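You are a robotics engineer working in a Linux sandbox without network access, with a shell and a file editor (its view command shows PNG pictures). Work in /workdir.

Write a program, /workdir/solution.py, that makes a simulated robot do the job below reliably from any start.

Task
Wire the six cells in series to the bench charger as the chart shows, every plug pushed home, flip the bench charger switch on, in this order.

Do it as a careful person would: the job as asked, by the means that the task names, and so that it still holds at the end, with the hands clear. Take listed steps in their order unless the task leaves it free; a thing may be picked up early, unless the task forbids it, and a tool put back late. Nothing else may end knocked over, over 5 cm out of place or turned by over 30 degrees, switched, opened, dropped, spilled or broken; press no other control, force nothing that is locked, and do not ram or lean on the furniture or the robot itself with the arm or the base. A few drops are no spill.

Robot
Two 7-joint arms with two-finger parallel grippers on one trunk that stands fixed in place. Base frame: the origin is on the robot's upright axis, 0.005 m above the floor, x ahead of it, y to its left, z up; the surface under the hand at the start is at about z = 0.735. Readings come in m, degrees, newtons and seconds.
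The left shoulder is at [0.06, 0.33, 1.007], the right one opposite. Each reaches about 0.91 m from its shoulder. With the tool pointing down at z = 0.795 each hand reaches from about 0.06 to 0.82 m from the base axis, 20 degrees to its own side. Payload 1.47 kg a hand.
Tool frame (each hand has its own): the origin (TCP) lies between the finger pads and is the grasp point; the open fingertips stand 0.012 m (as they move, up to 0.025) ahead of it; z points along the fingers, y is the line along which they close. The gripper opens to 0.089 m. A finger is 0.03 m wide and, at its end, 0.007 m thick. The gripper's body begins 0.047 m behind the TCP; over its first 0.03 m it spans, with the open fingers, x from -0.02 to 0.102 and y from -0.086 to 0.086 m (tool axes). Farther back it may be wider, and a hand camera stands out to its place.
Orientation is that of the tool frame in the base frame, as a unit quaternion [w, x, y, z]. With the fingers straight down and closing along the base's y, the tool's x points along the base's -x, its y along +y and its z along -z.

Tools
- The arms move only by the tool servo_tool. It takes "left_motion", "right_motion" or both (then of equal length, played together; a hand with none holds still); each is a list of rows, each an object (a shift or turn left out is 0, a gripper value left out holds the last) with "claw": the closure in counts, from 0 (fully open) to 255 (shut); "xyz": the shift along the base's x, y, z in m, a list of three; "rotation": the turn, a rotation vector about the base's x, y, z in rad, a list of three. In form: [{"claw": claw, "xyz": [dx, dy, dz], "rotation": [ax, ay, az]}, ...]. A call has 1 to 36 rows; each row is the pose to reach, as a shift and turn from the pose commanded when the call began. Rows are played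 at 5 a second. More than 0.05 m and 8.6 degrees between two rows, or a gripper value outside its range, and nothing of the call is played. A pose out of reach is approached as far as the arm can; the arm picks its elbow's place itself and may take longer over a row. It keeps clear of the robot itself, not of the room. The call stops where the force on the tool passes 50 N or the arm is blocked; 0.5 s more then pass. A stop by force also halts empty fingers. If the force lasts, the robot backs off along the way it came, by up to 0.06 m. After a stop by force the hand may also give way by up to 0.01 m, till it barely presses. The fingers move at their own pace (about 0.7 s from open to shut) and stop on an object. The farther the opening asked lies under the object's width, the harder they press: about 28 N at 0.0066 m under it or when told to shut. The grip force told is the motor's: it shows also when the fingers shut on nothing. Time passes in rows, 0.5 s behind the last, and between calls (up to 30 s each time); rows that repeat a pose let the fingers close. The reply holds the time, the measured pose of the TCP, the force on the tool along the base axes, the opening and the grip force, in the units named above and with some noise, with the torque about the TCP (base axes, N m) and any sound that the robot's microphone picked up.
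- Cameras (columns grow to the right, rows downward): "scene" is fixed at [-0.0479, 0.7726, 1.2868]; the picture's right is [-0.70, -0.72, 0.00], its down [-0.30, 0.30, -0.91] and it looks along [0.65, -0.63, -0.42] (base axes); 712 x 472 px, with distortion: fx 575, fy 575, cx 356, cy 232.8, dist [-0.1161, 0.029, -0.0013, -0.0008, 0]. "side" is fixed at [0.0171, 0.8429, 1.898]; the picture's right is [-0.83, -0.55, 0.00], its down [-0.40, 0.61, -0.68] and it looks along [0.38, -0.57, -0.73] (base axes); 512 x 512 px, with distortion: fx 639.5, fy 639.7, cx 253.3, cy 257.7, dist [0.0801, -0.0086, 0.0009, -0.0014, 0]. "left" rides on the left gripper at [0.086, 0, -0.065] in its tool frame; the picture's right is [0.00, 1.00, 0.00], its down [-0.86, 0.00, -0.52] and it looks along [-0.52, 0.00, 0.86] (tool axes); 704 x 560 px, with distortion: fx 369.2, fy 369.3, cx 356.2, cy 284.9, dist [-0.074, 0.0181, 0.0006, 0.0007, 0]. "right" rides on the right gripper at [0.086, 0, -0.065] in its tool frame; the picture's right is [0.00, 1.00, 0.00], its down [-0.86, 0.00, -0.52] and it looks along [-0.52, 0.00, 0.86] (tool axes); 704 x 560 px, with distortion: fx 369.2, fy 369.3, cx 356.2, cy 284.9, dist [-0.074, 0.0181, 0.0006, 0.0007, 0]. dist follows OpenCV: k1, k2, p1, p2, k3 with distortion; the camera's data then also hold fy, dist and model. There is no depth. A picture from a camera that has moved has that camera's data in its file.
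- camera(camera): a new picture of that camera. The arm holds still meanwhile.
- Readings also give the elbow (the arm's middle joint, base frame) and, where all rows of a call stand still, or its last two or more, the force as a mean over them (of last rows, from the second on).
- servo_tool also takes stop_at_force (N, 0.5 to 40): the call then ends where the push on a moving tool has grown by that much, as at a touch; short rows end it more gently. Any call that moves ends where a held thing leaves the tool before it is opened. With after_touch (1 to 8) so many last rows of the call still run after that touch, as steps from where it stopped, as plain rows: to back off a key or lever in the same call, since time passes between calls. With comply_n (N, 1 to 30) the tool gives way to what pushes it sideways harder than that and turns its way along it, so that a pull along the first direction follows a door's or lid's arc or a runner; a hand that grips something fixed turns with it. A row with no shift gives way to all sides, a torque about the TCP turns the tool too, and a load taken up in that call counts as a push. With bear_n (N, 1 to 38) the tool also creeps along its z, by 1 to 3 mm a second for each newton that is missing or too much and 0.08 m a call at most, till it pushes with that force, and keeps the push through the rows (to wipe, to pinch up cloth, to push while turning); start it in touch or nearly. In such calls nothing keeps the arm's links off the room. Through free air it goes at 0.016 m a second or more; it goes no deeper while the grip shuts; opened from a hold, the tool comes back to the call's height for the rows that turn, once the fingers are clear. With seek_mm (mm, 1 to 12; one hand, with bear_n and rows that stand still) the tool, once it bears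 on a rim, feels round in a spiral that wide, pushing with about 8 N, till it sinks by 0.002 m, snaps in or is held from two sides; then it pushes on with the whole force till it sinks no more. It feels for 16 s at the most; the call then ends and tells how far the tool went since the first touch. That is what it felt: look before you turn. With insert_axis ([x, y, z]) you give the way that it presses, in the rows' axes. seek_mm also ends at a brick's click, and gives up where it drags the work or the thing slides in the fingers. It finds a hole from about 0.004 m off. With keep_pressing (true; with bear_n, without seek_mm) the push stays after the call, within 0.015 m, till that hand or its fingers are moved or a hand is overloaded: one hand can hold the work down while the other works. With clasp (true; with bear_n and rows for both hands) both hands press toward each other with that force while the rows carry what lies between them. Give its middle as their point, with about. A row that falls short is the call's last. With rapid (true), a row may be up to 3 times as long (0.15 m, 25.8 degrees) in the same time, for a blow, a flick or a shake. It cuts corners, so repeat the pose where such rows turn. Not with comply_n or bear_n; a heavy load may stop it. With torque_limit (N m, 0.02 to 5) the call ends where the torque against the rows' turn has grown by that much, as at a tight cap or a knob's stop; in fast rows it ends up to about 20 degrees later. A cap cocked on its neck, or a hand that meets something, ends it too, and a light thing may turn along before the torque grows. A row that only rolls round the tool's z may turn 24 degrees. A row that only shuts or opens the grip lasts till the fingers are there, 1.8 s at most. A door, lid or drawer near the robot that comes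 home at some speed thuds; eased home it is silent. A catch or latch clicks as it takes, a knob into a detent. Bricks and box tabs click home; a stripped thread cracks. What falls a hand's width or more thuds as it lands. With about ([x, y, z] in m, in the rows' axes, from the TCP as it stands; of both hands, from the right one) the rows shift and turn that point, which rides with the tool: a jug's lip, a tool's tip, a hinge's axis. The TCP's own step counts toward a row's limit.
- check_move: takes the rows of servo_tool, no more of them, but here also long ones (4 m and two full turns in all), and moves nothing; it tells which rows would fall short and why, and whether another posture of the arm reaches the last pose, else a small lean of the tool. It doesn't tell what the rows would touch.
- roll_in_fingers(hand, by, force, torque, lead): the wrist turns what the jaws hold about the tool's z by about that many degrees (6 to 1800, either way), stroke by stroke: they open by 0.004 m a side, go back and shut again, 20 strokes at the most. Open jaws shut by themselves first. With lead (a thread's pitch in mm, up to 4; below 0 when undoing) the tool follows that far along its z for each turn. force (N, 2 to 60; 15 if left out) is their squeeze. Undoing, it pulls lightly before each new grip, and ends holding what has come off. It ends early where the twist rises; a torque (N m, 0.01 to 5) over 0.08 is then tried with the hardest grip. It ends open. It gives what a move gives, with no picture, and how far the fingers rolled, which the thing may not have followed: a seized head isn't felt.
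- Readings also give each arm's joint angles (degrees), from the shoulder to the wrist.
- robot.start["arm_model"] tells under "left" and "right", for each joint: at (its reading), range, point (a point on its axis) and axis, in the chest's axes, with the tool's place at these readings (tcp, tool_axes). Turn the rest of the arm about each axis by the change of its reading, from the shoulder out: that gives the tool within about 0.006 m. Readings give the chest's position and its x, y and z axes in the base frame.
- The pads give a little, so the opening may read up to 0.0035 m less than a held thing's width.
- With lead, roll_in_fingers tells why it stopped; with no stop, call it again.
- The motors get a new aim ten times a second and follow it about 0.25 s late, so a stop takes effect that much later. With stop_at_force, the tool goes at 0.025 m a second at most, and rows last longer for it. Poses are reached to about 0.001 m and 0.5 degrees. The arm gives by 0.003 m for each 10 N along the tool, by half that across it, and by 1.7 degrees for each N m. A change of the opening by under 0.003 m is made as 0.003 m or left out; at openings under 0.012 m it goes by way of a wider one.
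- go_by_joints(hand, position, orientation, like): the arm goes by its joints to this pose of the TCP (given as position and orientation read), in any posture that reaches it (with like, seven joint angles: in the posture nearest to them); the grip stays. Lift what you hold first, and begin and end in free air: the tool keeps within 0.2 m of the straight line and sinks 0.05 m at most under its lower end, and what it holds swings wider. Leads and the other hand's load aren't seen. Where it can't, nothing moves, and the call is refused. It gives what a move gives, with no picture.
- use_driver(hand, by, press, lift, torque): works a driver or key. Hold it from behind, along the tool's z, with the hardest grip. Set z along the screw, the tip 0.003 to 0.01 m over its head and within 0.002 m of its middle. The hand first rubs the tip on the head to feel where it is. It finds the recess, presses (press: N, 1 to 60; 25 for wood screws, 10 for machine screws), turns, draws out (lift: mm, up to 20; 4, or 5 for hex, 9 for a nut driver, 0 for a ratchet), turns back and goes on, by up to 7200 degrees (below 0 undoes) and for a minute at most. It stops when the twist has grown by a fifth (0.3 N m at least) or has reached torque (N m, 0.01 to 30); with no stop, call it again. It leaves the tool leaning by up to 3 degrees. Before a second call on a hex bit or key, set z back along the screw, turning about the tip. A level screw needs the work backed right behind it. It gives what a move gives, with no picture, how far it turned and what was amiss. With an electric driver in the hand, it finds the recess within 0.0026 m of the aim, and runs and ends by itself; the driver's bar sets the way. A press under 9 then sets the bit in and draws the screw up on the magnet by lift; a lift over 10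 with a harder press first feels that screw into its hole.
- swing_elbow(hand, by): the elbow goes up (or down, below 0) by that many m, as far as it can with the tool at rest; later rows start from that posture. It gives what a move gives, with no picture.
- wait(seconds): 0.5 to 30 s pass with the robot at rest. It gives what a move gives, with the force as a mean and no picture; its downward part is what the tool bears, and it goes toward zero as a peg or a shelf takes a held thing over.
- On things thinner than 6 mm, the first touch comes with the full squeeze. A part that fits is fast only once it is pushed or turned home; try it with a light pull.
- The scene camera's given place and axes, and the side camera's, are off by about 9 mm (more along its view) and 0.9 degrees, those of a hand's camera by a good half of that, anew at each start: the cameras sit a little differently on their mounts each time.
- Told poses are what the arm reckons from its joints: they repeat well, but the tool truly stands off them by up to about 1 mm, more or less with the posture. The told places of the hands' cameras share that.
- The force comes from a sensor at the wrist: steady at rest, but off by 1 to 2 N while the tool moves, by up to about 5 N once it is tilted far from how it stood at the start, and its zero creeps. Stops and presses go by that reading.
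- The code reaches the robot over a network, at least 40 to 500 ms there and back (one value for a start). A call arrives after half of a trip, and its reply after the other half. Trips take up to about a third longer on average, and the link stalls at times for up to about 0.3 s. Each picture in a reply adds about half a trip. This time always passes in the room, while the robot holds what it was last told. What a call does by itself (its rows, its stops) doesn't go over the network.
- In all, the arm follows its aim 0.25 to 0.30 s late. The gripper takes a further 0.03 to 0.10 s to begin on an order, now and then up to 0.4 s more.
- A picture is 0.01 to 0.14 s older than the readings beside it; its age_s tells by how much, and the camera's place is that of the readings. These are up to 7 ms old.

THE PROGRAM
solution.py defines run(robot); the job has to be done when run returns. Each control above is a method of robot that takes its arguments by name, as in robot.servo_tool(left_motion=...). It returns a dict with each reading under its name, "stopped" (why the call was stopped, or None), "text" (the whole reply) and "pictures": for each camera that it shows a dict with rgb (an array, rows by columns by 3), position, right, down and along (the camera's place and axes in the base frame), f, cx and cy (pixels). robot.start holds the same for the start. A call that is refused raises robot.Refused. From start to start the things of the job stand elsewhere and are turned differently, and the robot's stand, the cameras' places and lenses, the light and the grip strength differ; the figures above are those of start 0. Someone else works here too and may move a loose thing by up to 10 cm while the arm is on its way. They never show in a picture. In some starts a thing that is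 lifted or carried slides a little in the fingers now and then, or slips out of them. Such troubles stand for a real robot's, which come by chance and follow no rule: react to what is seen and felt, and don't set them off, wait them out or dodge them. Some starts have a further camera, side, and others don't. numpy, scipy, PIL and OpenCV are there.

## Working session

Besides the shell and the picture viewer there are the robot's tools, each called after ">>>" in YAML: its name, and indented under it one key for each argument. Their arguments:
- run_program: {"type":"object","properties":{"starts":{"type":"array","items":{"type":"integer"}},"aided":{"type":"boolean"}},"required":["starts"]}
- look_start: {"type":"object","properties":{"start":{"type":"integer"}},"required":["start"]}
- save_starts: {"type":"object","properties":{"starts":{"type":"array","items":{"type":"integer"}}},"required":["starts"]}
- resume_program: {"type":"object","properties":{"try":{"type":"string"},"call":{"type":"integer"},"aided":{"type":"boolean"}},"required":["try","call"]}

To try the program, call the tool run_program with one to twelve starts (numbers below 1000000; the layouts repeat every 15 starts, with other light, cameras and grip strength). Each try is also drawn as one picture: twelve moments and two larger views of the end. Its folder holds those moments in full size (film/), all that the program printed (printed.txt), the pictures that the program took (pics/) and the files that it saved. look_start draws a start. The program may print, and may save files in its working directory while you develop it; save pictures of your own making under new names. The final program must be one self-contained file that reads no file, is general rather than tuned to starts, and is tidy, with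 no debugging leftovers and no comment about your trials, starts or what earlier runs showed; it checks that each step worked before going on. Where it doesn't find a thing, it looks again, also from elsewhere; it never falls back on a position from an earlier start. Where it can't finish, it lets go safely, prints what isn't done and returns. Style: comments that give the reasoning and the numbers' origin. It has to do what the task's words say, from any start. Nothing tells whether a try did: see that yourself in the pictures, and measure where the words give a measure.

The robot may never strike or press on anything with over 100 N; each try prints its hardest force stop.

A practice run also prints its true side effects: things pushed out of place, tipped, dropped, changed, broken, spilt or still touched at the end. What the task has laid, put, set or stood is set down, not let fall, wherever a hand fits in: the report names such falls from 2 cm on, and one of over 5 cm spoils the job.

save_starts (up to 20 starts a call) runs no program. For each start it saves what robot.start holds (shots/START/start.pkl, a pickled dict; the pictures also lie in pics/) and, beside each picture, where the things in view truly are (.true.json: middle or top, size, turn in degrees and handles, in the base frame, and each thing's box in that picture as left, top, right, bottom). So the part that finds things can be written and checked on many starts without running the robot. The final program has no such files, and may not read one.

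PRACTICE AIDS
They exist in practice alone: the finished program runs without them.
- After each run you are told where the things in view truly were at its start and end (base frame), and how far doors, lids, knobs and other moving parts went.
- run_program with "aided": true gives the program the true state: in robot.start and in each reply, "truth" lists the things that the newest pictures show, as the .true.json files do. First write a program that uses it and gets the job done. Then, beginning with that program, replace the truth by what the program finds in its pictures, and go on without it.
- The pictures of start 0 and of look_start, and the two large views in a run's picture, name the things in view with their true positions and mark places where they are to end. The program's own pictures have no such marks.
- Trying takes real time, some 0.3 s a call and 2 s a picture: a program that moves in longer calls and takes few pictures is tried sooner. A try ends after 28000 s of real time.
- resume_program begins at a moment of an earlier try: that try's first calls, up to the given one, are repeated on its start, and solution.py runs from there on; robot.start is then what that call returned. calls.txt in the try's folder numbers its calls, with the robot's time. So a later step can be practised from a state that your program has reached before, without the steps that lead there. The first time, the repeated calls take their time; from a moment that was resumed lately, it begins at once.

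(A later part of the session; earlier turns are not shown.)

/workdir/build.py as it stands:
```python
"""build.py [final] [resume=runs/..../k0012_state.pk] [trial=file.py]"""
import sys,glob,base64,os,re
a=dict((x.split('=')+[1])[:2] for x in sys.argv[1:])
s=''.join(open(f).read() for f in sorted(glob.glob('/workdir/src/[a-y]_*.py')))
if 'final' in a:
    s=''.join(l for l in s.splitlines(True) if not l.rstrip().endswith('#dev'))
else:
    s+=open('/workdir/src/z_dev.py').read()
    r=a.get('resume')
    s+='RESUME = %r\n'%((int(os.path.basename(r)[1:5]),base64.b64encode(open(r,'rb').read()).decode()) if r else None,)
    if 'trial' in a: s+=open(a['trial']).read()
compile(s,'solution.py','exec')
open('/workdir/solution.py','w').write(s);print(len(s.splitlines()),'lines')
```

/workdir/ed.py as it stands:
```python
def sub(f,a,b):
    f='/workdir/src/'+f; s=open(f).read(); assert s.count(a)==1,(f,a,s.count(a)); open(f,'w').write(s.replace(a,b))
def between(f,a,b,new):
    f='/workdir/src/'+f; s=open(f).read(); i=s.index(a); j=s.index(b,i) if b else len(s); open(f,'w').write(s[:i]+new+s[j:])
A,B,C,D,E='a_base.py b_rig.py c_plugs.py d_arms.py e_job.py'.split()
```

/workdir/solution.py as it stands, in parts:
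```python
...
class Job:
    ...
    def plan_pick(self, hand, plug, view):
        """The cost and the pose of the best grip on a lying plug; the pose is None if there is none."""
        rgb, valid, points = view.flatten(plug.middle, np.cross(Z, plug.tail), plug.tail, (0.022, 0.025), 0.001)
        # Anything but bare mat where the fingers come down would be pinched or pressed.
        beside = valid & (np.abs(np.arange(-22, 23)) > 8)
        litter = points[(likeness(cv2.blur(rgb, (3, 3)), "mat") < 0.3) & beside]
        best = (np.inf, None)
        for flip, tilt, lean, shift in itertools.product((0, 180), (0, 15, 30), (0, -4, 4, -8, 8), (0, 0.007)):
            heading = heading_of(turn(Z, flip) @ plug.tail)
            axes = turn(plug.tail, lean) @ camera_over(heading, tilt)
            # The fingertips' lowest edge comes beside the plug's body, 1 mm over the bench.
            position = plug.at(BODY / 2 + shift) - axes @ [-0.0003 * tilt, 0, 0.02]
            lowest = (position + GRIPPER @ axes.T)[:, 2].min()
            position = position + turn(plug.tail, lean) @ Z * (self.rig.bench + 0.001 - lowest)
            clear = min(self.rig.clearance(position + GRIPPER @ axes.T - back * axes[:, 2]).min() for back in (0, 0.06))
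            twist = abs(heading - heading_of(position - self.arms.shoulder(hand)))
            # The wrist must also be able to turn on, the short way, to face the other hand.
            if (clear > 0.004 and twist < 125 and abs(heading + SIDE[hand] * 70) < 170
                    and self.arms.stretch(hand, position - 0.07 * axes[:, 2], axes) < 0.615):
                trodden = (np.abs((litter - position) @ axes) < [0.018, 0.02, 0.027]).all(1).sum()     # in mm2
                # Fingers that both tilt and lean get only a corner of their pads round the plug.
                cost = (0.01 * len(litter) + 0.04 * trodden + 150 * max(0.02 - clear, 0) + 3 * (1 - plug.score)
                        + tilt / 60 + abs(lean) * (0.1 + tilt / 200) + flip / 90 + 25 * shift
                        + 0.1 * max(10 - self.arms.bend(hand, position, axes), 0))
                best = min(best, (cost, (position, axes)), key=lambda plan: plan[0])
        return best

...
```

```bash
cd /workdir && python build.py final && sed -n 78,392p solution.py
```

```text
1483 lines


def fit_rigid(model, seen):
    """The turn about z and the shift that lay the model's points best on the seen ones."""
    a, b = model - model.mean(0), seen - seen.mean(0)
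    yaw = np.degrees(np.arctan2(np.cross(a, b)[:, 2].sum(), (a[:, :2] * b[:, :2]).sum()))
    return yaw, seen.mean(0) - turn(Z, yaw) @ model.mean(0)


# ----------------------------------------------------------------- cameras

# The hand camera's right, down and along axes in the tool frame (robot's data).
CAMERA_AXES = np.array([[0, -0.856, -0.517], [1, 0, 0], [0, -0.517, 0.856]])
CAMERA_PLACE = np.array([0.086, 0, -0.065])
# Pictures are balanced so that the bench's green mat has this colour.
MAT_COLOUR = np.array([88.0, 118.0, 95.0])


class Lens:
    """What is learnt about one hand camera: how it truly sits, and its colour cast."""

    def __init__(self):
        self.told_place = CAMERA_PLACE      # of the camera in the tool frame
        self.error = np.zeros(6)            # turn and shift of the mount, in tool axes
        self.gain = np.ones(3)


class View:
    """One picture of a hand camera, with the geometry to measure in it."""

    def __init__(self, picture, lens, opening):
        self.raw, self.lens, self.opening = picture["rgb"], lens, opening
        axes = np.array([picture["right"], picture["down"], picture["along"]]).T
        self.tool_axes = Rotation.from_matrix(axes @ CAMERA_AXES.T).as_matrix()
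        self.told_position = np.array(picture["position"])
        self.focal = np.array([picture["f"], picture.get("fy", picture["f"])])
        self.centre = np.array([picture["cx"], picture["cy"]])
        self.dist = np.array(picture.get("dist", np.zeros(5)), float)

    @property
    def rgb(self):
        return self.raw * self.lens.gain.astype(np.float32)

    @property
    def tcp(self):
        return self.told_position - self.tool_axes @ self.lens.told_place

    @property
    def position(self):
        return self.told_position + self.tool_axes @ self.lens.error[3:]

    @property
    def axes(self):
        return self.tool_axes @ cv2.Rodrigues(self.lens.error[:3])[0] @ CAMERA_AXES

    def project(self, points):
        """Pixels of points; what lies behind the camera lands far outside the picture."""
        c = (np.asarray(points) - self.position) @ self.axes
        depth = np.maximum(c[..., 2], 1e-4)
        x, y = np.clip(c[..., 0] / depth, -3, 3), np.clip(c[..., 1] / depth, -3, 3)
        k1, k2, p1, p2, k3 = self.dist
        r = x * x + y * y
        g = 1 + r * (k1 + r * (k2 + r * k3))
        bent = np.stack([x * g + 2 * p1 * x * y + p2 * (r + 2 * x * x),
                         y * g + p1 * (r + 2 * y * y) + 2 * p2 * x * y], -1)
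        return bent * self.focal + self.centre

    def indices(self, points):
        """The columns and rows of the pixels nearest to where points show."""
        pixels = np.clip(np.round(self.project(points)).astype(int), 0, np.array(self.raw.shape[1::-1]) - 1)
        return pixels[..., 0], pixels[..., 1]

    def rays(self, pixels):
        bent = (np.reshape(pixels, (-1, 1, 2)) - self.centre) / self.focal
        flat = cv2.undistortPoints(bent, np.eye(3), self.dist).reshape(-1, 2)
        return unit(np.c_[flat, np.ones(len(flat))] @ self.axes.T)

    def at_height(self, pixels, z):
        rays = self.rays(pixels)
        return self.position + rays * ((z - self.position[2]) / rays[:, 2:])

    def shows(self, pixels, margin=4):
        """Whether pixels lie in the picture and clear of the camera's own fingers.

        The fingers' outline is that of their inner faces, from the fingertip's
        corner on the camera's side back to the knuckles, which spread outward.
        """
        u, v = pixels[..., 0], pixels[..., 1]
        height, width = self.raw.shape[:2]
        free = (u > margin) & (u < width - margin) & (v > margin) & (v < height - margin)
        half, tip = self.opening / 2, fingertip(self.opening)
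        for side in (1, -1):
            corners = np.array([[0.015, side * half, tip], [0.015, side * (half + 0.008), tip],
                                [-0.015, side * half, tip]])
            near, outer, far = self.project(self.tcp + corners @ self.tool_axes.T)
            inner = np.interp(v, [near[1], far[1]], [near[0], far[0]])
            below = v - near[1]
            spread = 0.8 * below + 2.0 * np.maximum(below - 110, 0)
            free &= ~((below > -margin) & (side * (u - inner) > -margin)
                      & (side * (u - outer[0]) < spread + margin))
        return free

    def flatten(self, middle, across, down, half_size, step):
        """The picture laid onto a plane: its colours, where they are valid, and the points."""
        a, b = (np.arange(-round(h / step), round(h / step) + 1) * step for h in half_size)
        points = middle + a[None, :, None] * across + b[:, None, None] * down
        pixels = self.project(points).astype(np.float32)
        return cv2.remap(self.rgb, pixels, None, cv2.INTER_LINEAR), self.shows(pixels), points


def fingertip(opening):
    """How far the fingertips stand ahead of the TCP: they swing on an arc as they shut."""
    return np.interp(opening, [0, 0.012, 0.037, 0.06, 0.089], [0.025, 0.025, 0.0238, 0.02, 0.012])


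def mat_gain(views):
    """The gains that give the mat, which fills most of a view from above, its usual colour."""
    pixels = np.concatenate([v.raw[:350:4, ::4].reshape(-1, 3) for v in views]) + 1.0
    r, g, b = pixels.T
    green = (g * g > 1.25 * r * b) & (b < 1.6 * r) & (r < 1.5 * b) & (g > 35)
    if green.mean() < 0.05:
        return np.ones(3)
    return MAT_COLOUR / np.median(pixels[green], axis=0)


def ramp(value, low, high):
    return np.clip((value - low) / (high - low), 0, 1)


def likeness(rgb, colour):
    """From 0 to 1, how much balanced pixels look like that colour, in light or shade."""
    r, g, b = (rgb[..., i] + 6 for i in range(3))      # the 6 calms the grain of dark pixels
    if colour == "blue":
        return ramp(b / g, 1.15, 1.65) * ramp(b / r, 1.2, 1.7)
    if colour == "red":
        return ramp(r / g, 1.3, 2.1) * ramp(b / g, 0.62, 0.75)
    if colour == "orange":
        return ramp(r / g, 1.2, 1.5) * ramp(g / b, 1.3, 1.6)
    if colour == "mat":
        return ramp(g / r, 1.02, 1.12) * ramp(g / b, 1.02, 1.1) * ramp(r / g, 0.45, 0.55)
    # Black plastic is dark and colourless, whereas the mat stays green in the shade.
    brightest = np.maximum(np.maximum(r, g), b)
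    spread = brightest - np.minimum(np.minimum(r, g), b)
    return ramp(-brightest, -110, -80) * ramp(0.05 * brightest - spread, -10, -5)


# ------------------------------------------------------- cells and charger

# The sockets as the chart draws them, in a frame in the middle of the cells,
# x away from the robot and y to its left: cells 1 to 3 from right to left at
# the back, 4 to 6 from left to right in front. The cells stand 0.09 apart, and
# a cell's sockets 0.042. Plus sockets are red.
SOCKETS = {"charger+": (0.048, -0.191), "charger-": (-0.020, -0.191)}
for _cell, (_x, _y) in enumerate([(1, -1), (1, 0), (1, 1), (-1, 1), (-1, 0), (-1, -1)], 1):
    SOCKETS[f"{_cell}+"] = (0.045 * _x, 0.09 * _y - 0.021 * _x)
    SOCKETS[f"{_cell}-"] = (0.045 * _x, 0.09 * _y + 0.021 * _x)
SOCKETS = {name: np.array([x, y, 0]) for name, (x, y) in SOCKETS.items()}
ROCKER, LAMP = (-0.020, -0.252, 0.002), (0.048, -0.252, -0.004)      # on the charger, beside its sockets
SOCKET_HEIGHT = 0.096       # of the sockets' tops over the bench
BENCH_ROUGHLY = 0.74        # from the robot's data; only a first guess for the calibration


def red_sockets(view, z):
    """The pixels of the plus sockets, by name, from red patches that form the chart's pattern."""
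    red = (likeness(view.rgb, "red") > 0.4).astype(np.uint8)
    spots = []
    for outline in cv2.findContours(red, cv2.RETR_EXTERNAL, cv2.CHAIN_APPROX_NONE)[0]:
        if len(outline) > 20:
            flat = view.at_height(outline.astype(float), z)[:, :2].astype(np.float32)
            (x, y), size, _ = cv2.minAreaRect(flat * 1000)
            filled = cv2.contourArea(flat * 1000) / max(size[0] * size[1], 1)
            if 15 < min(size) and max(size) < 36 and filled > 0.7:      # a block is 20 mm square
                spots.append([x / 1000, y / 1000, z])
    spots = np.array(spots)
    names = [name for name in SOCKETS if name.endswith("+")]
    model = np.array([SOCKETS[name] for name in names])
    best, found = 0, {}
    for spot, anchor, yaw in itertools.product(spots, model, range(-30, 31, 2)):
        laid = (model - anchor) @ turn(Z, yaw).T + spot
        gaps = np.linalg.norm(laid[:, None] - spots, axis=2)
        score = np.maximum(0, 1 - (gaps.min(1) / 0.02) ** 2).sum()
        if score > best:
            best = score
            found = {name: view.project(spots[gap.argmin()])
                     for name, gap in zip(names, gaps) if gap.min() < 0.018}
    return found if len(found) >= 5 else {}


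def socket_ring(view, guess, reach):
    """The pixel of a socket's metal ring (radius 3 mm) within reach of the guess, or None."""
    step = 0.00025
    rgb, valid, points = view.flatten(guess, X, Y, (reach + 0.007,) * 2, step)
    radius = np.hypot(*np.mgrid[-28:29, -28:29]) * step
    ring = np.exp(-0.5 * ((radius - 0.003) / 0.0005) ** 2).astype(np.float32)
    # The bore is left out, as it is dark or glints depending on the light.
    counted = ((radius > 0.0024) & (radius < 0.007)).astype(np.float32)
    match = cv2.matchTemplate(np.ascontiguousarray(rgb[..., 1]), ring, cv2.TM_CCOEFF_NORMED, mask=counted)
    match = np.nan_to_num(match, posinf=0, neginf=0)
    match *= ndimage.minimum_filter(valid, 33)[28:-28, 28:-28]
    i, j = np.unravel_index(match.argmax(), match.shape)
    if match[i, j] < 0.62 or not (0 < i < match.shape[0] - 1 and 0 < j < match.shape[1] - 1):
        return None
    shift = parabola(*match[i, j - 1:j + 2]) * X + parabola(*match[i - 1:i + 2, j]) * Y
    return view.project(points[i + 28, j + 28] + shift * step)


def parabola(before, peak, after):
    """Where the top lies between three samples, in samples from the middle one."""
    return np.clip(0.5 * (after - before) / np.maximum(2 * peak - before - after, 1e-9), -0.5, 0.5)


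def adjust(sightings, sockets, lenses):
    """Bundle adjustment: the sockets' places and both cameras' mount errors, in place.

    Each view may also be off a little as a whole, as the arm is from its told pose.
    """
    names = list(sockets)
    count = len(names)

    def unpack(x):
        for k, lens in enumerate(lenses):
            lens.error = x[6 * k:6 * k + 6] * np.repeat([0.01, 0.005], 3)      # the mounts' scatter
        places = np.c_[x[13:13 + 2 * count].reshape(-1, 2), np.full(count, x[12])] / 1000
        return dict(zip(names, places)), x[13 + 2 * count:].reshape(-1, 3)

    def misfit(x):
        places, slack = unpack(x)
        parts = [x[:12], slack.ravel()]
        for (view, seen), off in zip(sightings, slack):
            points = np.array([places[name] for name in seen]) + off * 0.0004
            parts.append((view.project(points) - list(seen.values())).ravel() / 0.3)
        parts += [(places[name] - sockets[name]) / 0.05 for name in names]
        return np.concatenate(parts)

    first = np.array([sockets[name] for name in names]) * 1000
    start = np.r_[np.zeros(12), first[0, 2], first[:, :2].ravel(), np.zeros(3 * len(sightings))]
    start = least_squares(misfit, start, max_nfev=4).x
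    sockets.update(unpack(least_squares(misfit, start, loss="soft_l1", max_nfev=15).x)[0])


def calibrate(views, lenses):
    """All sockets' places from views of both hands; this also sets the lenses' errors."""
    z = BENCH_ROUGHLY + SOCKET_HEIGHT
    sightings = [(view, seen) for view in views if (seen := red_sockets(view, z))]
    if any(sum(view.lens is lens for view, _ in sightings) < 2 for lens in lenses):
        raise Trouble("the cells were not found in the pictures")
    sockets = {name: view.at_height(pixel, z)[0] for view, seen in sightings for name, pixel in seen.items()}
    adjust(sightings, sockets, lenses)
    rig = Rig(sockets)
    sockets = {name: rig.place(spot) for name, spot in SOCKETS.items()}
    for reach in (0.008, 0.003):
        sightings = []
        for view in views:
            rings = {name: socket_ring(view, place, reach) for name, place in sockets.items()}
            rings = {name: pixel for name, pixel in rings.items() if pixel is not None}
            if len(rings) >= 3:
                sightings.append((view, rings))
        adjust(sightings, sockets, lenses)
    unseen = [name for name in sockets if sum(name in seen for _, seen in sightings) < 2]
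    if unseen:
        raise Trouble(f"the sockets {unseen} were not found")
    return sockets


class Rig:
    """The cells and the charger as found: the sockets, and the frame of the whole group."""

    def __init__(self, sockets):
        self.sockets = sockets
        self.yaw, self.middle = fit_rigid(np.array([SOCKETS[name] for name in sockets]),
                                          np.array(list(sockets.values())))
        self.axes = turn(Z, self.yaw)
        self.bench = self.middle[2] - SOCKET_HEIGHT
        # What the hands keep off, as lowest and highest corners in this frame: the cells,
        # their wooden corner blocks, the charger, the plugs, and the room that the chart may take up.
        self.boxes = [((-0.084, -0.135, -0.1), (0.084, 0.135, 0)), ((-0.1, -0.15, -0.1), (0.1, 0.15, -0.075)),
                      ((-0.068, -0.284, -0.1), (0.083, -0.163, 0.003)), ((-0.052, -0.198, 0), (0.055, 0.118, 0.04)),
                      ((0.11, -0.4, -0.1), (0.35, 0.07, 0)), ((0.15, -0.4, 0), (0.35, 0.07, 0.17))]

    def place(self, local):
        return self.middle + np.asarray(local) @ self.axes.T

    def local(self, points):
        return (points - self.middle) @ self.axes

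    def clearance(self, points):
        """How far points are from the nearest box; below 0 inside one."""
        low, high = np.array(self.boxes).transpose(1, 0, 2)
        local = self.local(points)[..., None, :]
        return np.maximum(low - local, local - high).max(-1).min(-1)

    def hides(self, point, view):
        return self.clearance(np.linspace(point, view.position, 60)).min() < 0

    def rocker(self, view):
        """The middle of the charger's orange rocker, or None; a lead across it does not shift that."""
        rgb, valid, points = view.flatten(self.place(ROCKER), *self.axes.T[:2], (0.025, 0.02), 0.001)
        orange = self.local(points[ndimage.binary_opening(likeness(rgb, "orange") > 0.3) & valid])
        if len(orange) < 100 or np.ptp(orange[:, 0]) < 0.018:
            return None
        return self.place((orange.min(0) + orange.max(0)) / 2)

    def lamp(self, view):
        """How much brighter the lamp is than the teal top around it."""
        red = view.flatten(self.place(LAMP), X, Y, (0.012, 0.012), 0.001)[0][..., 0]
        return cv2.blur(red, (3, 3)).max() - np.median(red)


# ------------------------------------------------------------------- plugs

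# A plug's outline, measured in close pictures: its radius against the distance
# from the body's face. In turn: pin, body, cone, sleeve and cable.
PROFILE = np.array([(-18, 0.7), (-15.5, 1.9), (-0.01, 1.9), (0, 6), (30, 6), (33.5, 3.6),
                    (40, 2.6), (40.01, 2.1)]).T / 1000
PIN, BODY, RADIUS = 0.018, 0.030, 0.006
```

```bash
cd /workdir && cat src/c_plugs.py
```

```text
# ------------------------------------------------------------------- plugs

# A plug's outline, measured in close pictures: its radius against the distance
# from the body's face. In turn: pin, body, cone, sleeve and cable.
PROFILE = np.array([(-18, 0.7), (-15.5, 1.9), (-0.01, 1.9), (0, 6), (30, 6), (33.5, 3.6),
                    (40, 2.6), (40.01, 2.1)]).T / 1000
PIN, BODY, RADIUS = 0.018, 0.030, 0.006
ENTERED = 0.004     # a pin's pointed tip sinks up to 3 mm into a socket's mouth without finding the bore
DETENT = 0.0145     # a pin slides this far into a socket; the rest takes a firm push


class Plug:
    """A plug's pose: the middle of its body's face, and the unit vector toward its cable."""

    def __init__(self, face, tail, score=0.0):
        self.face, self.tail, self.score = np.asarray(face, float), unit(np.asarray(tail, float)), score

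    def at(self, distance):
        return self.face + np.multiply.outer(distance, self.tail)

    @property
    def middle(self):
        return self.at(BODY / 2)

    def placed(self, position, axes):
        """From a tool's frame into the base frame."""
        return Plug(position + axes @ self.face, axes @ self.tail, self.score)

    def within(self, position, axes):
        """From the base frame into a tool's frame."""
        return Plug((self.face - position) @ axes, self.tail @ axes, self.score)

    def __repr__(self):  #dev
        return f"Plug({self.face.round(4)}, {self.tail.round(3)}, {self.score:.2f})"  #dev


def stencil(angle, step):
    """Weights that sum to 1 over a plug's coloured shape and to -1 over a band around it."""
    n = round(0.033 / step)
    down, across = np.mgrid[-n:n + 1, -n:n + 1] * step
    cos, sin = np.cos(np.radians(angle)), np.sin(np.radians(angle))
    along, aside = down * cos + across * sin + BODY / 2, np.abs(across * cos - down * sin)
    outside = np.maximum(aside - np.interp(np.maximum(along, 0), *PROFILE), -along)
    # The middle counts less, since a bare cable fills that too.
    shape = ramp(-outside, 0, 0.001) * (along < 0.044) * np.where((aside < 0.002) & (along < BODY), 0.5, 1)
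    band = ramp(outside, 0.0002, 0.0012) * ramp(-outside, -0.0045, -0.0035) * (along < 0.044)
    # The face and the shoulders count more, since only they fix the place along the axis.
    ends = 1 + 2 * (np.abs(along) < 0.004) + (np.abs(along - 0.032) < 0.007)
    return (ends * (shape / (ends * shape).sum() - band / (ends * band).sum())).astype(np.float32)


def plugs_on_plane(view, colour, middle, across, down, half_size, angles, step=0.001, least=0.5):
    """What looks like a plug lying in that plane, best first; angles count from down to across."""
    rgb, valid, points = view.flatten(middle, across, down, half_size, step)
    like = likeness(rgb, colour).astype(np.float32)
    if colour == "black":
        like[~valid] = 0.3      # the fingers are black too, so they speak neither for nor against
    best, best_angle = np.zeros_like(like), np.zeros_like(like)
    for angle in angles:
        match = cv2.filter2D(like, -1, stencil(angle, step), borderType=cv2.BORDER_CONSTANT)
        best_angle[match > best] = angle
        best = np.maximum(best, match)
    peaks = (best > least) & valid & (best == ndimage.maximum_filter(best, round(0.016 / step)))
    found = []
    for point, angle, score in zip(points[peaks], np.radians(best_angle[peaks]), best[peaks]):
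        tail = down * np.cos(angle) + across * np.sin(angle)
        found.append(Plug(point - tail * BODY / 2, tail, score))
    return sorted(found, key=lambda plug: -plug.score)


def hanging_plugs(view, colour, guess, reach):
    """What looks like a plug hanging within reach of the guess, best first. Its size tells how far off it is."""
    sight = (guess - view.position) * [1, 1, 0]
    distance, across = np.linalg.norm(sight), unit(np.cross(sight, Z))
    found = []
    # Planes 12 % apart in depth: the stencil bears that much difference in size.
    for depth in np.exp(np.arange(np.log(max(distance - reach, 0.08)), np.log(distance + reach), 0.12)):
        middle = view.position + (guess - view.position) * depth / distance
        found += plugs_on_plane(view, colour, middle, across, Z, (reach + 0.03,) * 2, range(-54, 55, 6))
    near = [plug for plug in found if np.linalg.norm(plug.middle - guess) < reach + 0.015]
    return sorted(near, key=lambda plug: -plug.score)


def triangulate(views, plugs):
    """The plug that agrees with what each view found, whose depths are only rough."""
    rays = [unit(plug.middle - view.position) for view, plug in zip(views, plugs)]
    squares = [np.eye(3) - np.outer(ray, ray) for ray in rays]
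    middle = np.linalg.solve(sum(squares), sum(s @ view.position for s, view in zip(squares, views)))
    tail = np.linalg.svd([np.cross(ray, plug.tail) for ray, plug in zip(rays, plugs)])[2][2]
    tail = tail * np.sign(tail @ plugs[0].tail)
    return Plug(middle - tail * BODY / 2, tail)


def outline(plug, view):
    """Points on the plug's outline as this camera sees it, and the outward normals there."""
    eye = view.position - plug.face
    aside = unit(np.cross(plug.tail, eye))
    along = np.array([-15, -13, -11, -9, -7, -5, 1.5, 3, 4.5, 8, 13, 18, 23, 27, 31, 31.7, 32.4, 36, 38]) / 1000
    radius = np.interp(along, *PROFILE)[:, None]
    slope = (radius - np.interp(along + 1e-4, *PROFILE)[:, None]) / 1e-4
    # The body ends in its near rim where the face is turned away, else in its far rim.
    bulge = np.cross(aside, plug.tail) * np.sign(eye @ plug.tail)
    arc = np.radians([-50, -40, -30, 30, 40, 50])[:, None]
    points = [plug.at(along) + radius * aside, plug.at(along) - radius * aside,
              plug.face + RADIUS * (np.sin(arc) * aside + np.cos(arc) * bulge), [plug.at(-PIN)] * 3]
    normals = [slope * plug.tail + aside, slope * plug.tail - aside, np.tile(-plug.tail, (9, 1))]
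    return np.concatenate(points), unit(np.concatenate(normals))


def edges_near(view, image, points, normals, reach):
    """For each outline point, the contrast along its normal within reach pixels of it."""
    pixels = view.project(points)
    ways = unit(view.project(points + 1e-4 * normals) - pixels)
    steps = np.arange(-reach - 1, reach + 1.1, 0.5)
    # Three lines side by side calm the grain.
    spots = (pixels[:, None, None] + steps[:, None, None] * ways[:, None, None]
             + np.array([-1.5, 0, 1.5])[:, None] * (ways[:, ::-1] * [1, -1])[:, None, None])
    colours = cv2.remap(image, spots.reshape(len(points), -1, 2).astype(np.float32), None, cv2.INTER_LINEAR)
    colours = colours.reshape(len(points), -1, 3, 3).mean(2)
    return pixels, ways, steps[2:-2], np.linalg.norm(colours[:, 4:] - colours[:, :-4], axis=2)


def fit_plug(views, plug, holder=None):
    """The plug's pose refined so that its outline lies on edges in all views.

    With holder, the pose of the tool that has it, the plug stays midway between
    the pads, and what the fingers hide is left out. The score is the share of
    the outline that met an edge, in the worst view.
    """
    images, first = [view.rgb for view in views], plug
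    sideways = np.linalg.svd(first.tail[None])[2][1:]

    def unpack(x):
        # Each view has a shift of its own (the arm's error) and a swelling (the lens's blur).
        return Plug(first.face + x[:3] * 0.02, first.tail + x[3:5] @ sideways * 0.2), x[5:].reshape(-1, 4)

    def gaps(x):
        moved, slack = unpack(x)
        return [((view.project(outline(moved, view)[0] + off[:3] * 0.0003) - edge) * way).sum(1) + off[3] * 0.4
                for view, off, (edge, way, _, _) in zip(views, slack, matches)]

    def misfit(x):
        parts = [x] + [gap * weight / 0.6 for gap, (_, _, weight, _) in zip(gaps(x), matches)]
        if holder:
            parts.append(unpack(x)[0].within(*holder).at(np.array([0.01, BODY]))[:, 1] / 0.0004)
        return np.concatenate(parts)

    x = np.zeros(5 + 4 * len(views))
    for reach in (7, 5, 3, 2):
        plug, slack = unpack(x)
        matches = []
        for view, image, off in zip(views, images, slack):
            points, normals = outline(plug, view)
            pixels, ways, steps, contrast = edges_near(view, image, points + off[:3] * 0.0003, normals, reach)
            peaks = contrast * (contrast == ndimage.maximum_filter1d(contrast, 3, axis=1))
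            best = 1 + (np.tanh(peaks / 40) * np.exp(-0.5 * (steps / reach) ** 2))[:, 1:-1].argmax(1)
            rows = np.arange(len(best))
            shift = steps[best] + 0.5 * parabola(*(contrast[rows, best + k] for k in (-1, 0, 1)))
            seen = view.shows(pixels, 2) & ~behind_fingers(points, view, holder)
            matches.append((pixels + shift[:, None] * ways, ways, ramp(peaks[rows, best], 6, 20) * seen, seen))
        x = least_squares(misfit, x, loss="soft_l1" if reach > 3 else "cauchy", f_scale=1.5, max_nfev=8).x
    plug = unpack(x)[0]
    plug.score = min(((np.abs(gap) < 1.2) & (weight > 0.3)).sum() / max(seen.sum(), 12)
                     for gap, (_, _, weight, seen) in zip(gaps(x), matches))
    plug.debug = (matches, gaps(x), x)  #dev
    return plug


def behind_fingers(points, view, holder):
    """Which points the holding hand's fingers (0.03 wide, up to 0.014 thick) hide from the camera."""
    hidden = np.zeros(points.shape[:-1], bool)
    if holder:
        position, axes = holder
        for way in np.linspace(0, 0.03, 7):
            spot = (points + way * unit(view.position - points) - position) @ axes
            hidden |= ((np.abs(spot[..., 0]) < 0.016) & (spot[..., 2] < 0.026)
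                       & (np.abs(np.abs(spot[..., 1]) - 0.013) < 0.0075))
    return hidden


def held_plug(views, colour, holder, guess):
    """The plug in the holder's fingers, in the tool frame.

    It may have slid or turned between the pads, so all poses in their midplane
    within 9 mm and 24 degrees of the guess are rated by the edges and the
    colour under their outline, and the best one is refined.
    """
    position, axes = holder
    grid = np.arange(-9, 9.1, 0.6) / 1000
    shifts = (grid[:, None, None] * axes[:, 0] + grid[:, None] * axes[:, 2]).reshape(-1, 1, 3)
    maps = [(edge_strengths(view.rgb), likeness(view.rgb, colour)) for view in views]
    best = None
    for angle in range(-24, 25, 3):
        tail = turn(Y, angle) @ guess.tail
        plug = Plug(guess.at(0.02) - 0.02 * tail, tail).placed(position, axes)
        rating = -0.05 * ((shifts[:, 0] / 0.009) ** 2).sum(1) - 0.05 * (angle / 24) ** 2
        for view, (strengths, like) in zip(views, maps):
            points, normals = outline(plug, view)
            way = view.project(points + 1e-4 * normals) - view.project(points)
            sector = np.round(np.arctan2(way[:, 1], way[:, 0]) / np.pi * 8).astype(int) % 8
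            u, v = view.indices(points + shifts)
            evidence = strengths[sector, v, u]
            u, v = view.indices(points - 0.0015 * normals + shifts)
            on_body = (points - plug.face) @ plug.tail > -0.001
            evidence = np.where(on_body, evidence * (0.5 + 0.7 * like[v, u]), evidence)
            rating += np.where(behind_fingers(points + shifts, view, holder), 0.45, evidence).mean(1)
        if best is None or rating.max() > best.score:
            best = Plug(plug.face + shifts[rating.argmax(), 0], plug.tail, rating.max())
    return fit_plug(views, best, holder).within(position, axes)


def edge_strengths(rgb):
    """From 0 to 1, how clear an edge runs within 2 pixels, for eight directions of its normal."""
    dx, dy = (cv2.Sobel(rgb, cv2.CV_32F, *order) / 4 for order in ((1, 0), (0, 1)))
    whole = np.sqrt((dx * dx + dy * dy).sum(2))
    strengths = []
    for angle in np.arange(8) * np.pi / 8:
        aligned = np.linalg.norm(dx * np.float32(np.cos(angle)) + dy * np.float32(np.sin(angle)), axis=2)
        strength = ramp(whole, 8, 30) * ramp(aligned / (whole + 1e-6), 0.88, 0.96)
        strengths.append(cv2.GaussianBlur(cv2.dilate(strength, np.ones((3, 3))), (0, 0), 1))
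    return np.array(strengths)
```

```bash
cd /workdir && python - <<'E'
from ed import *
sub(E,'''                # Fingers that both tilt and lean get only a corner of their pads round the plug.
''','''                # Each of these costs about 1: 25 mm2 of cable under the fingers, 7 mm less room beside the
                # gripper, a wrist about to lock, and fingers that tilt and lean, and so grip with a corner.
''')
E
python build.py final && awk 'length>120' solution.py; grep -n -i -E "#dev|log\(|keep\(|open\(|pickle|truth|trial|debug" solution.py; python -m pyflakes solution.py 2>&1 | head; rm -rf src_v8; cp -r src src_v8; cp solution.py src_v8/solution_final.txt; md5sum solution.py; grep -n -A48 "def pick" solution.py
```

```text
1484 lines
460:    for depth in np.exp(np.arange(np.log(max(distance - reach, 0.08)), np.log(distance + reach), 0.12)):
python3.13: No module named pyflakes
443dacfed91f898910c1625eeb1df201  solution.py
970:    def pick(self, colour):
971-        """One hand lifts a lead by a plug until it hangs free in front of the cells."""
972-        arms = self.arms
973-        hand, plug, (position, axes) = self.search_bench(colour)
974-        near = position - 0.065 * axes[:, 2]
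975-        high = np.array([min(near[0], 0.62), near[1], self.rig.bench + 0.22])
976-        arms.swing(hand, high, axes)
977-        arms.move(hand, near, axes, opening=PICK_OPENING)
978-        try:
979-            view = arms.look(hand)
980-            found = self.plugs_on_bench(view, colour, plug.middle, 0.05, heading_of(plug.tail) + np.arange(-14, 15, 2))
981-            found = [close for close in found if np.linalg.norm(close.middle - plug.middle) < 0.015]
982-            pose = self.plan_pick(hand, found[0], view)[1] if found else None
983-            if pose is None:
984-                raise Trouble(f"the {colour} plug is no longer where it was seen")
985-            position, axes = pose
986-            arms.place(hand, position + 0.013 * Z, axes)
987-            # The fingertips feel for the bench, then clear it by what they advance in shutting.
988-            arms.nudge(hand, -0.019 * Z, 10, stop_at_force=4)
989-            arms.nudge(hand, 0.0016 * Z, 1)
990-            arms.grip(hand, 0)
991-            # Fingers that came down on a cable catch only the plug's shoulders, where it is narrower.
992-            if not arms.holds_plug(hand) or (arms.opening(hand) < 0.0113 and self.setbacks < 3):
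993-                arms.grip(hand, PICK_OPENING)
994-                self.shove(hand, found[0], position, axes)
995-                raise Trouble(f"the fingers got no good hold of the {colour} plug")
996-            self.grips[hand], self.picker = found[0].within(*arms.pose(hand)), hand
997-        finally:
998-            arms.move(hand, near + 0.02 * Z, axes, pace=0.028)
999-            # If it rose straight with slanting fingers, the arm would fold and put its elbow to the wall.
1000-            axes = steeper(axes, 10)
1001-            arms.swing(hand, high, axes)
1002-        top = self.rig.bench + CABLE[colour] + 0.09
1003-        arms.follow({hand: [(np.array([min(near[0], 0.52), near[1], top]), axes),
1004-                            (np.array([0.40, near[1], top + 0.04]), axes)]}, pace=0.028)
1005-
1006-    # ---------------------------------------------------------- in the air
1007-
1008-    def station(self, taker, colour):
1009-        """Where a plug is to hang for the taker, in the free strip before the cells.
1010-
1011-        Blue plugs hang higher than the blue loops that the right camera sees behind them.
1012-        Long leads hang lower, since the other hand must hold them a lead's length higher.
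1013-        """
1014-        y, short, long = {"right": (0.05, 0.245, 0.195), "left": (0.07, 0.19, 0.13)}[taker]
1015-        return np.array([0.44, y, self.rig.bench + (short if colour == "blue" else long)])
1016-
1017-    def taking_pose(self, hand, plug, back=0.0, aside=0.0, least_tilt=LEAST_TILT):
1018-        """The pose that has the plug between the pads, drawn back level and turned about it.
```

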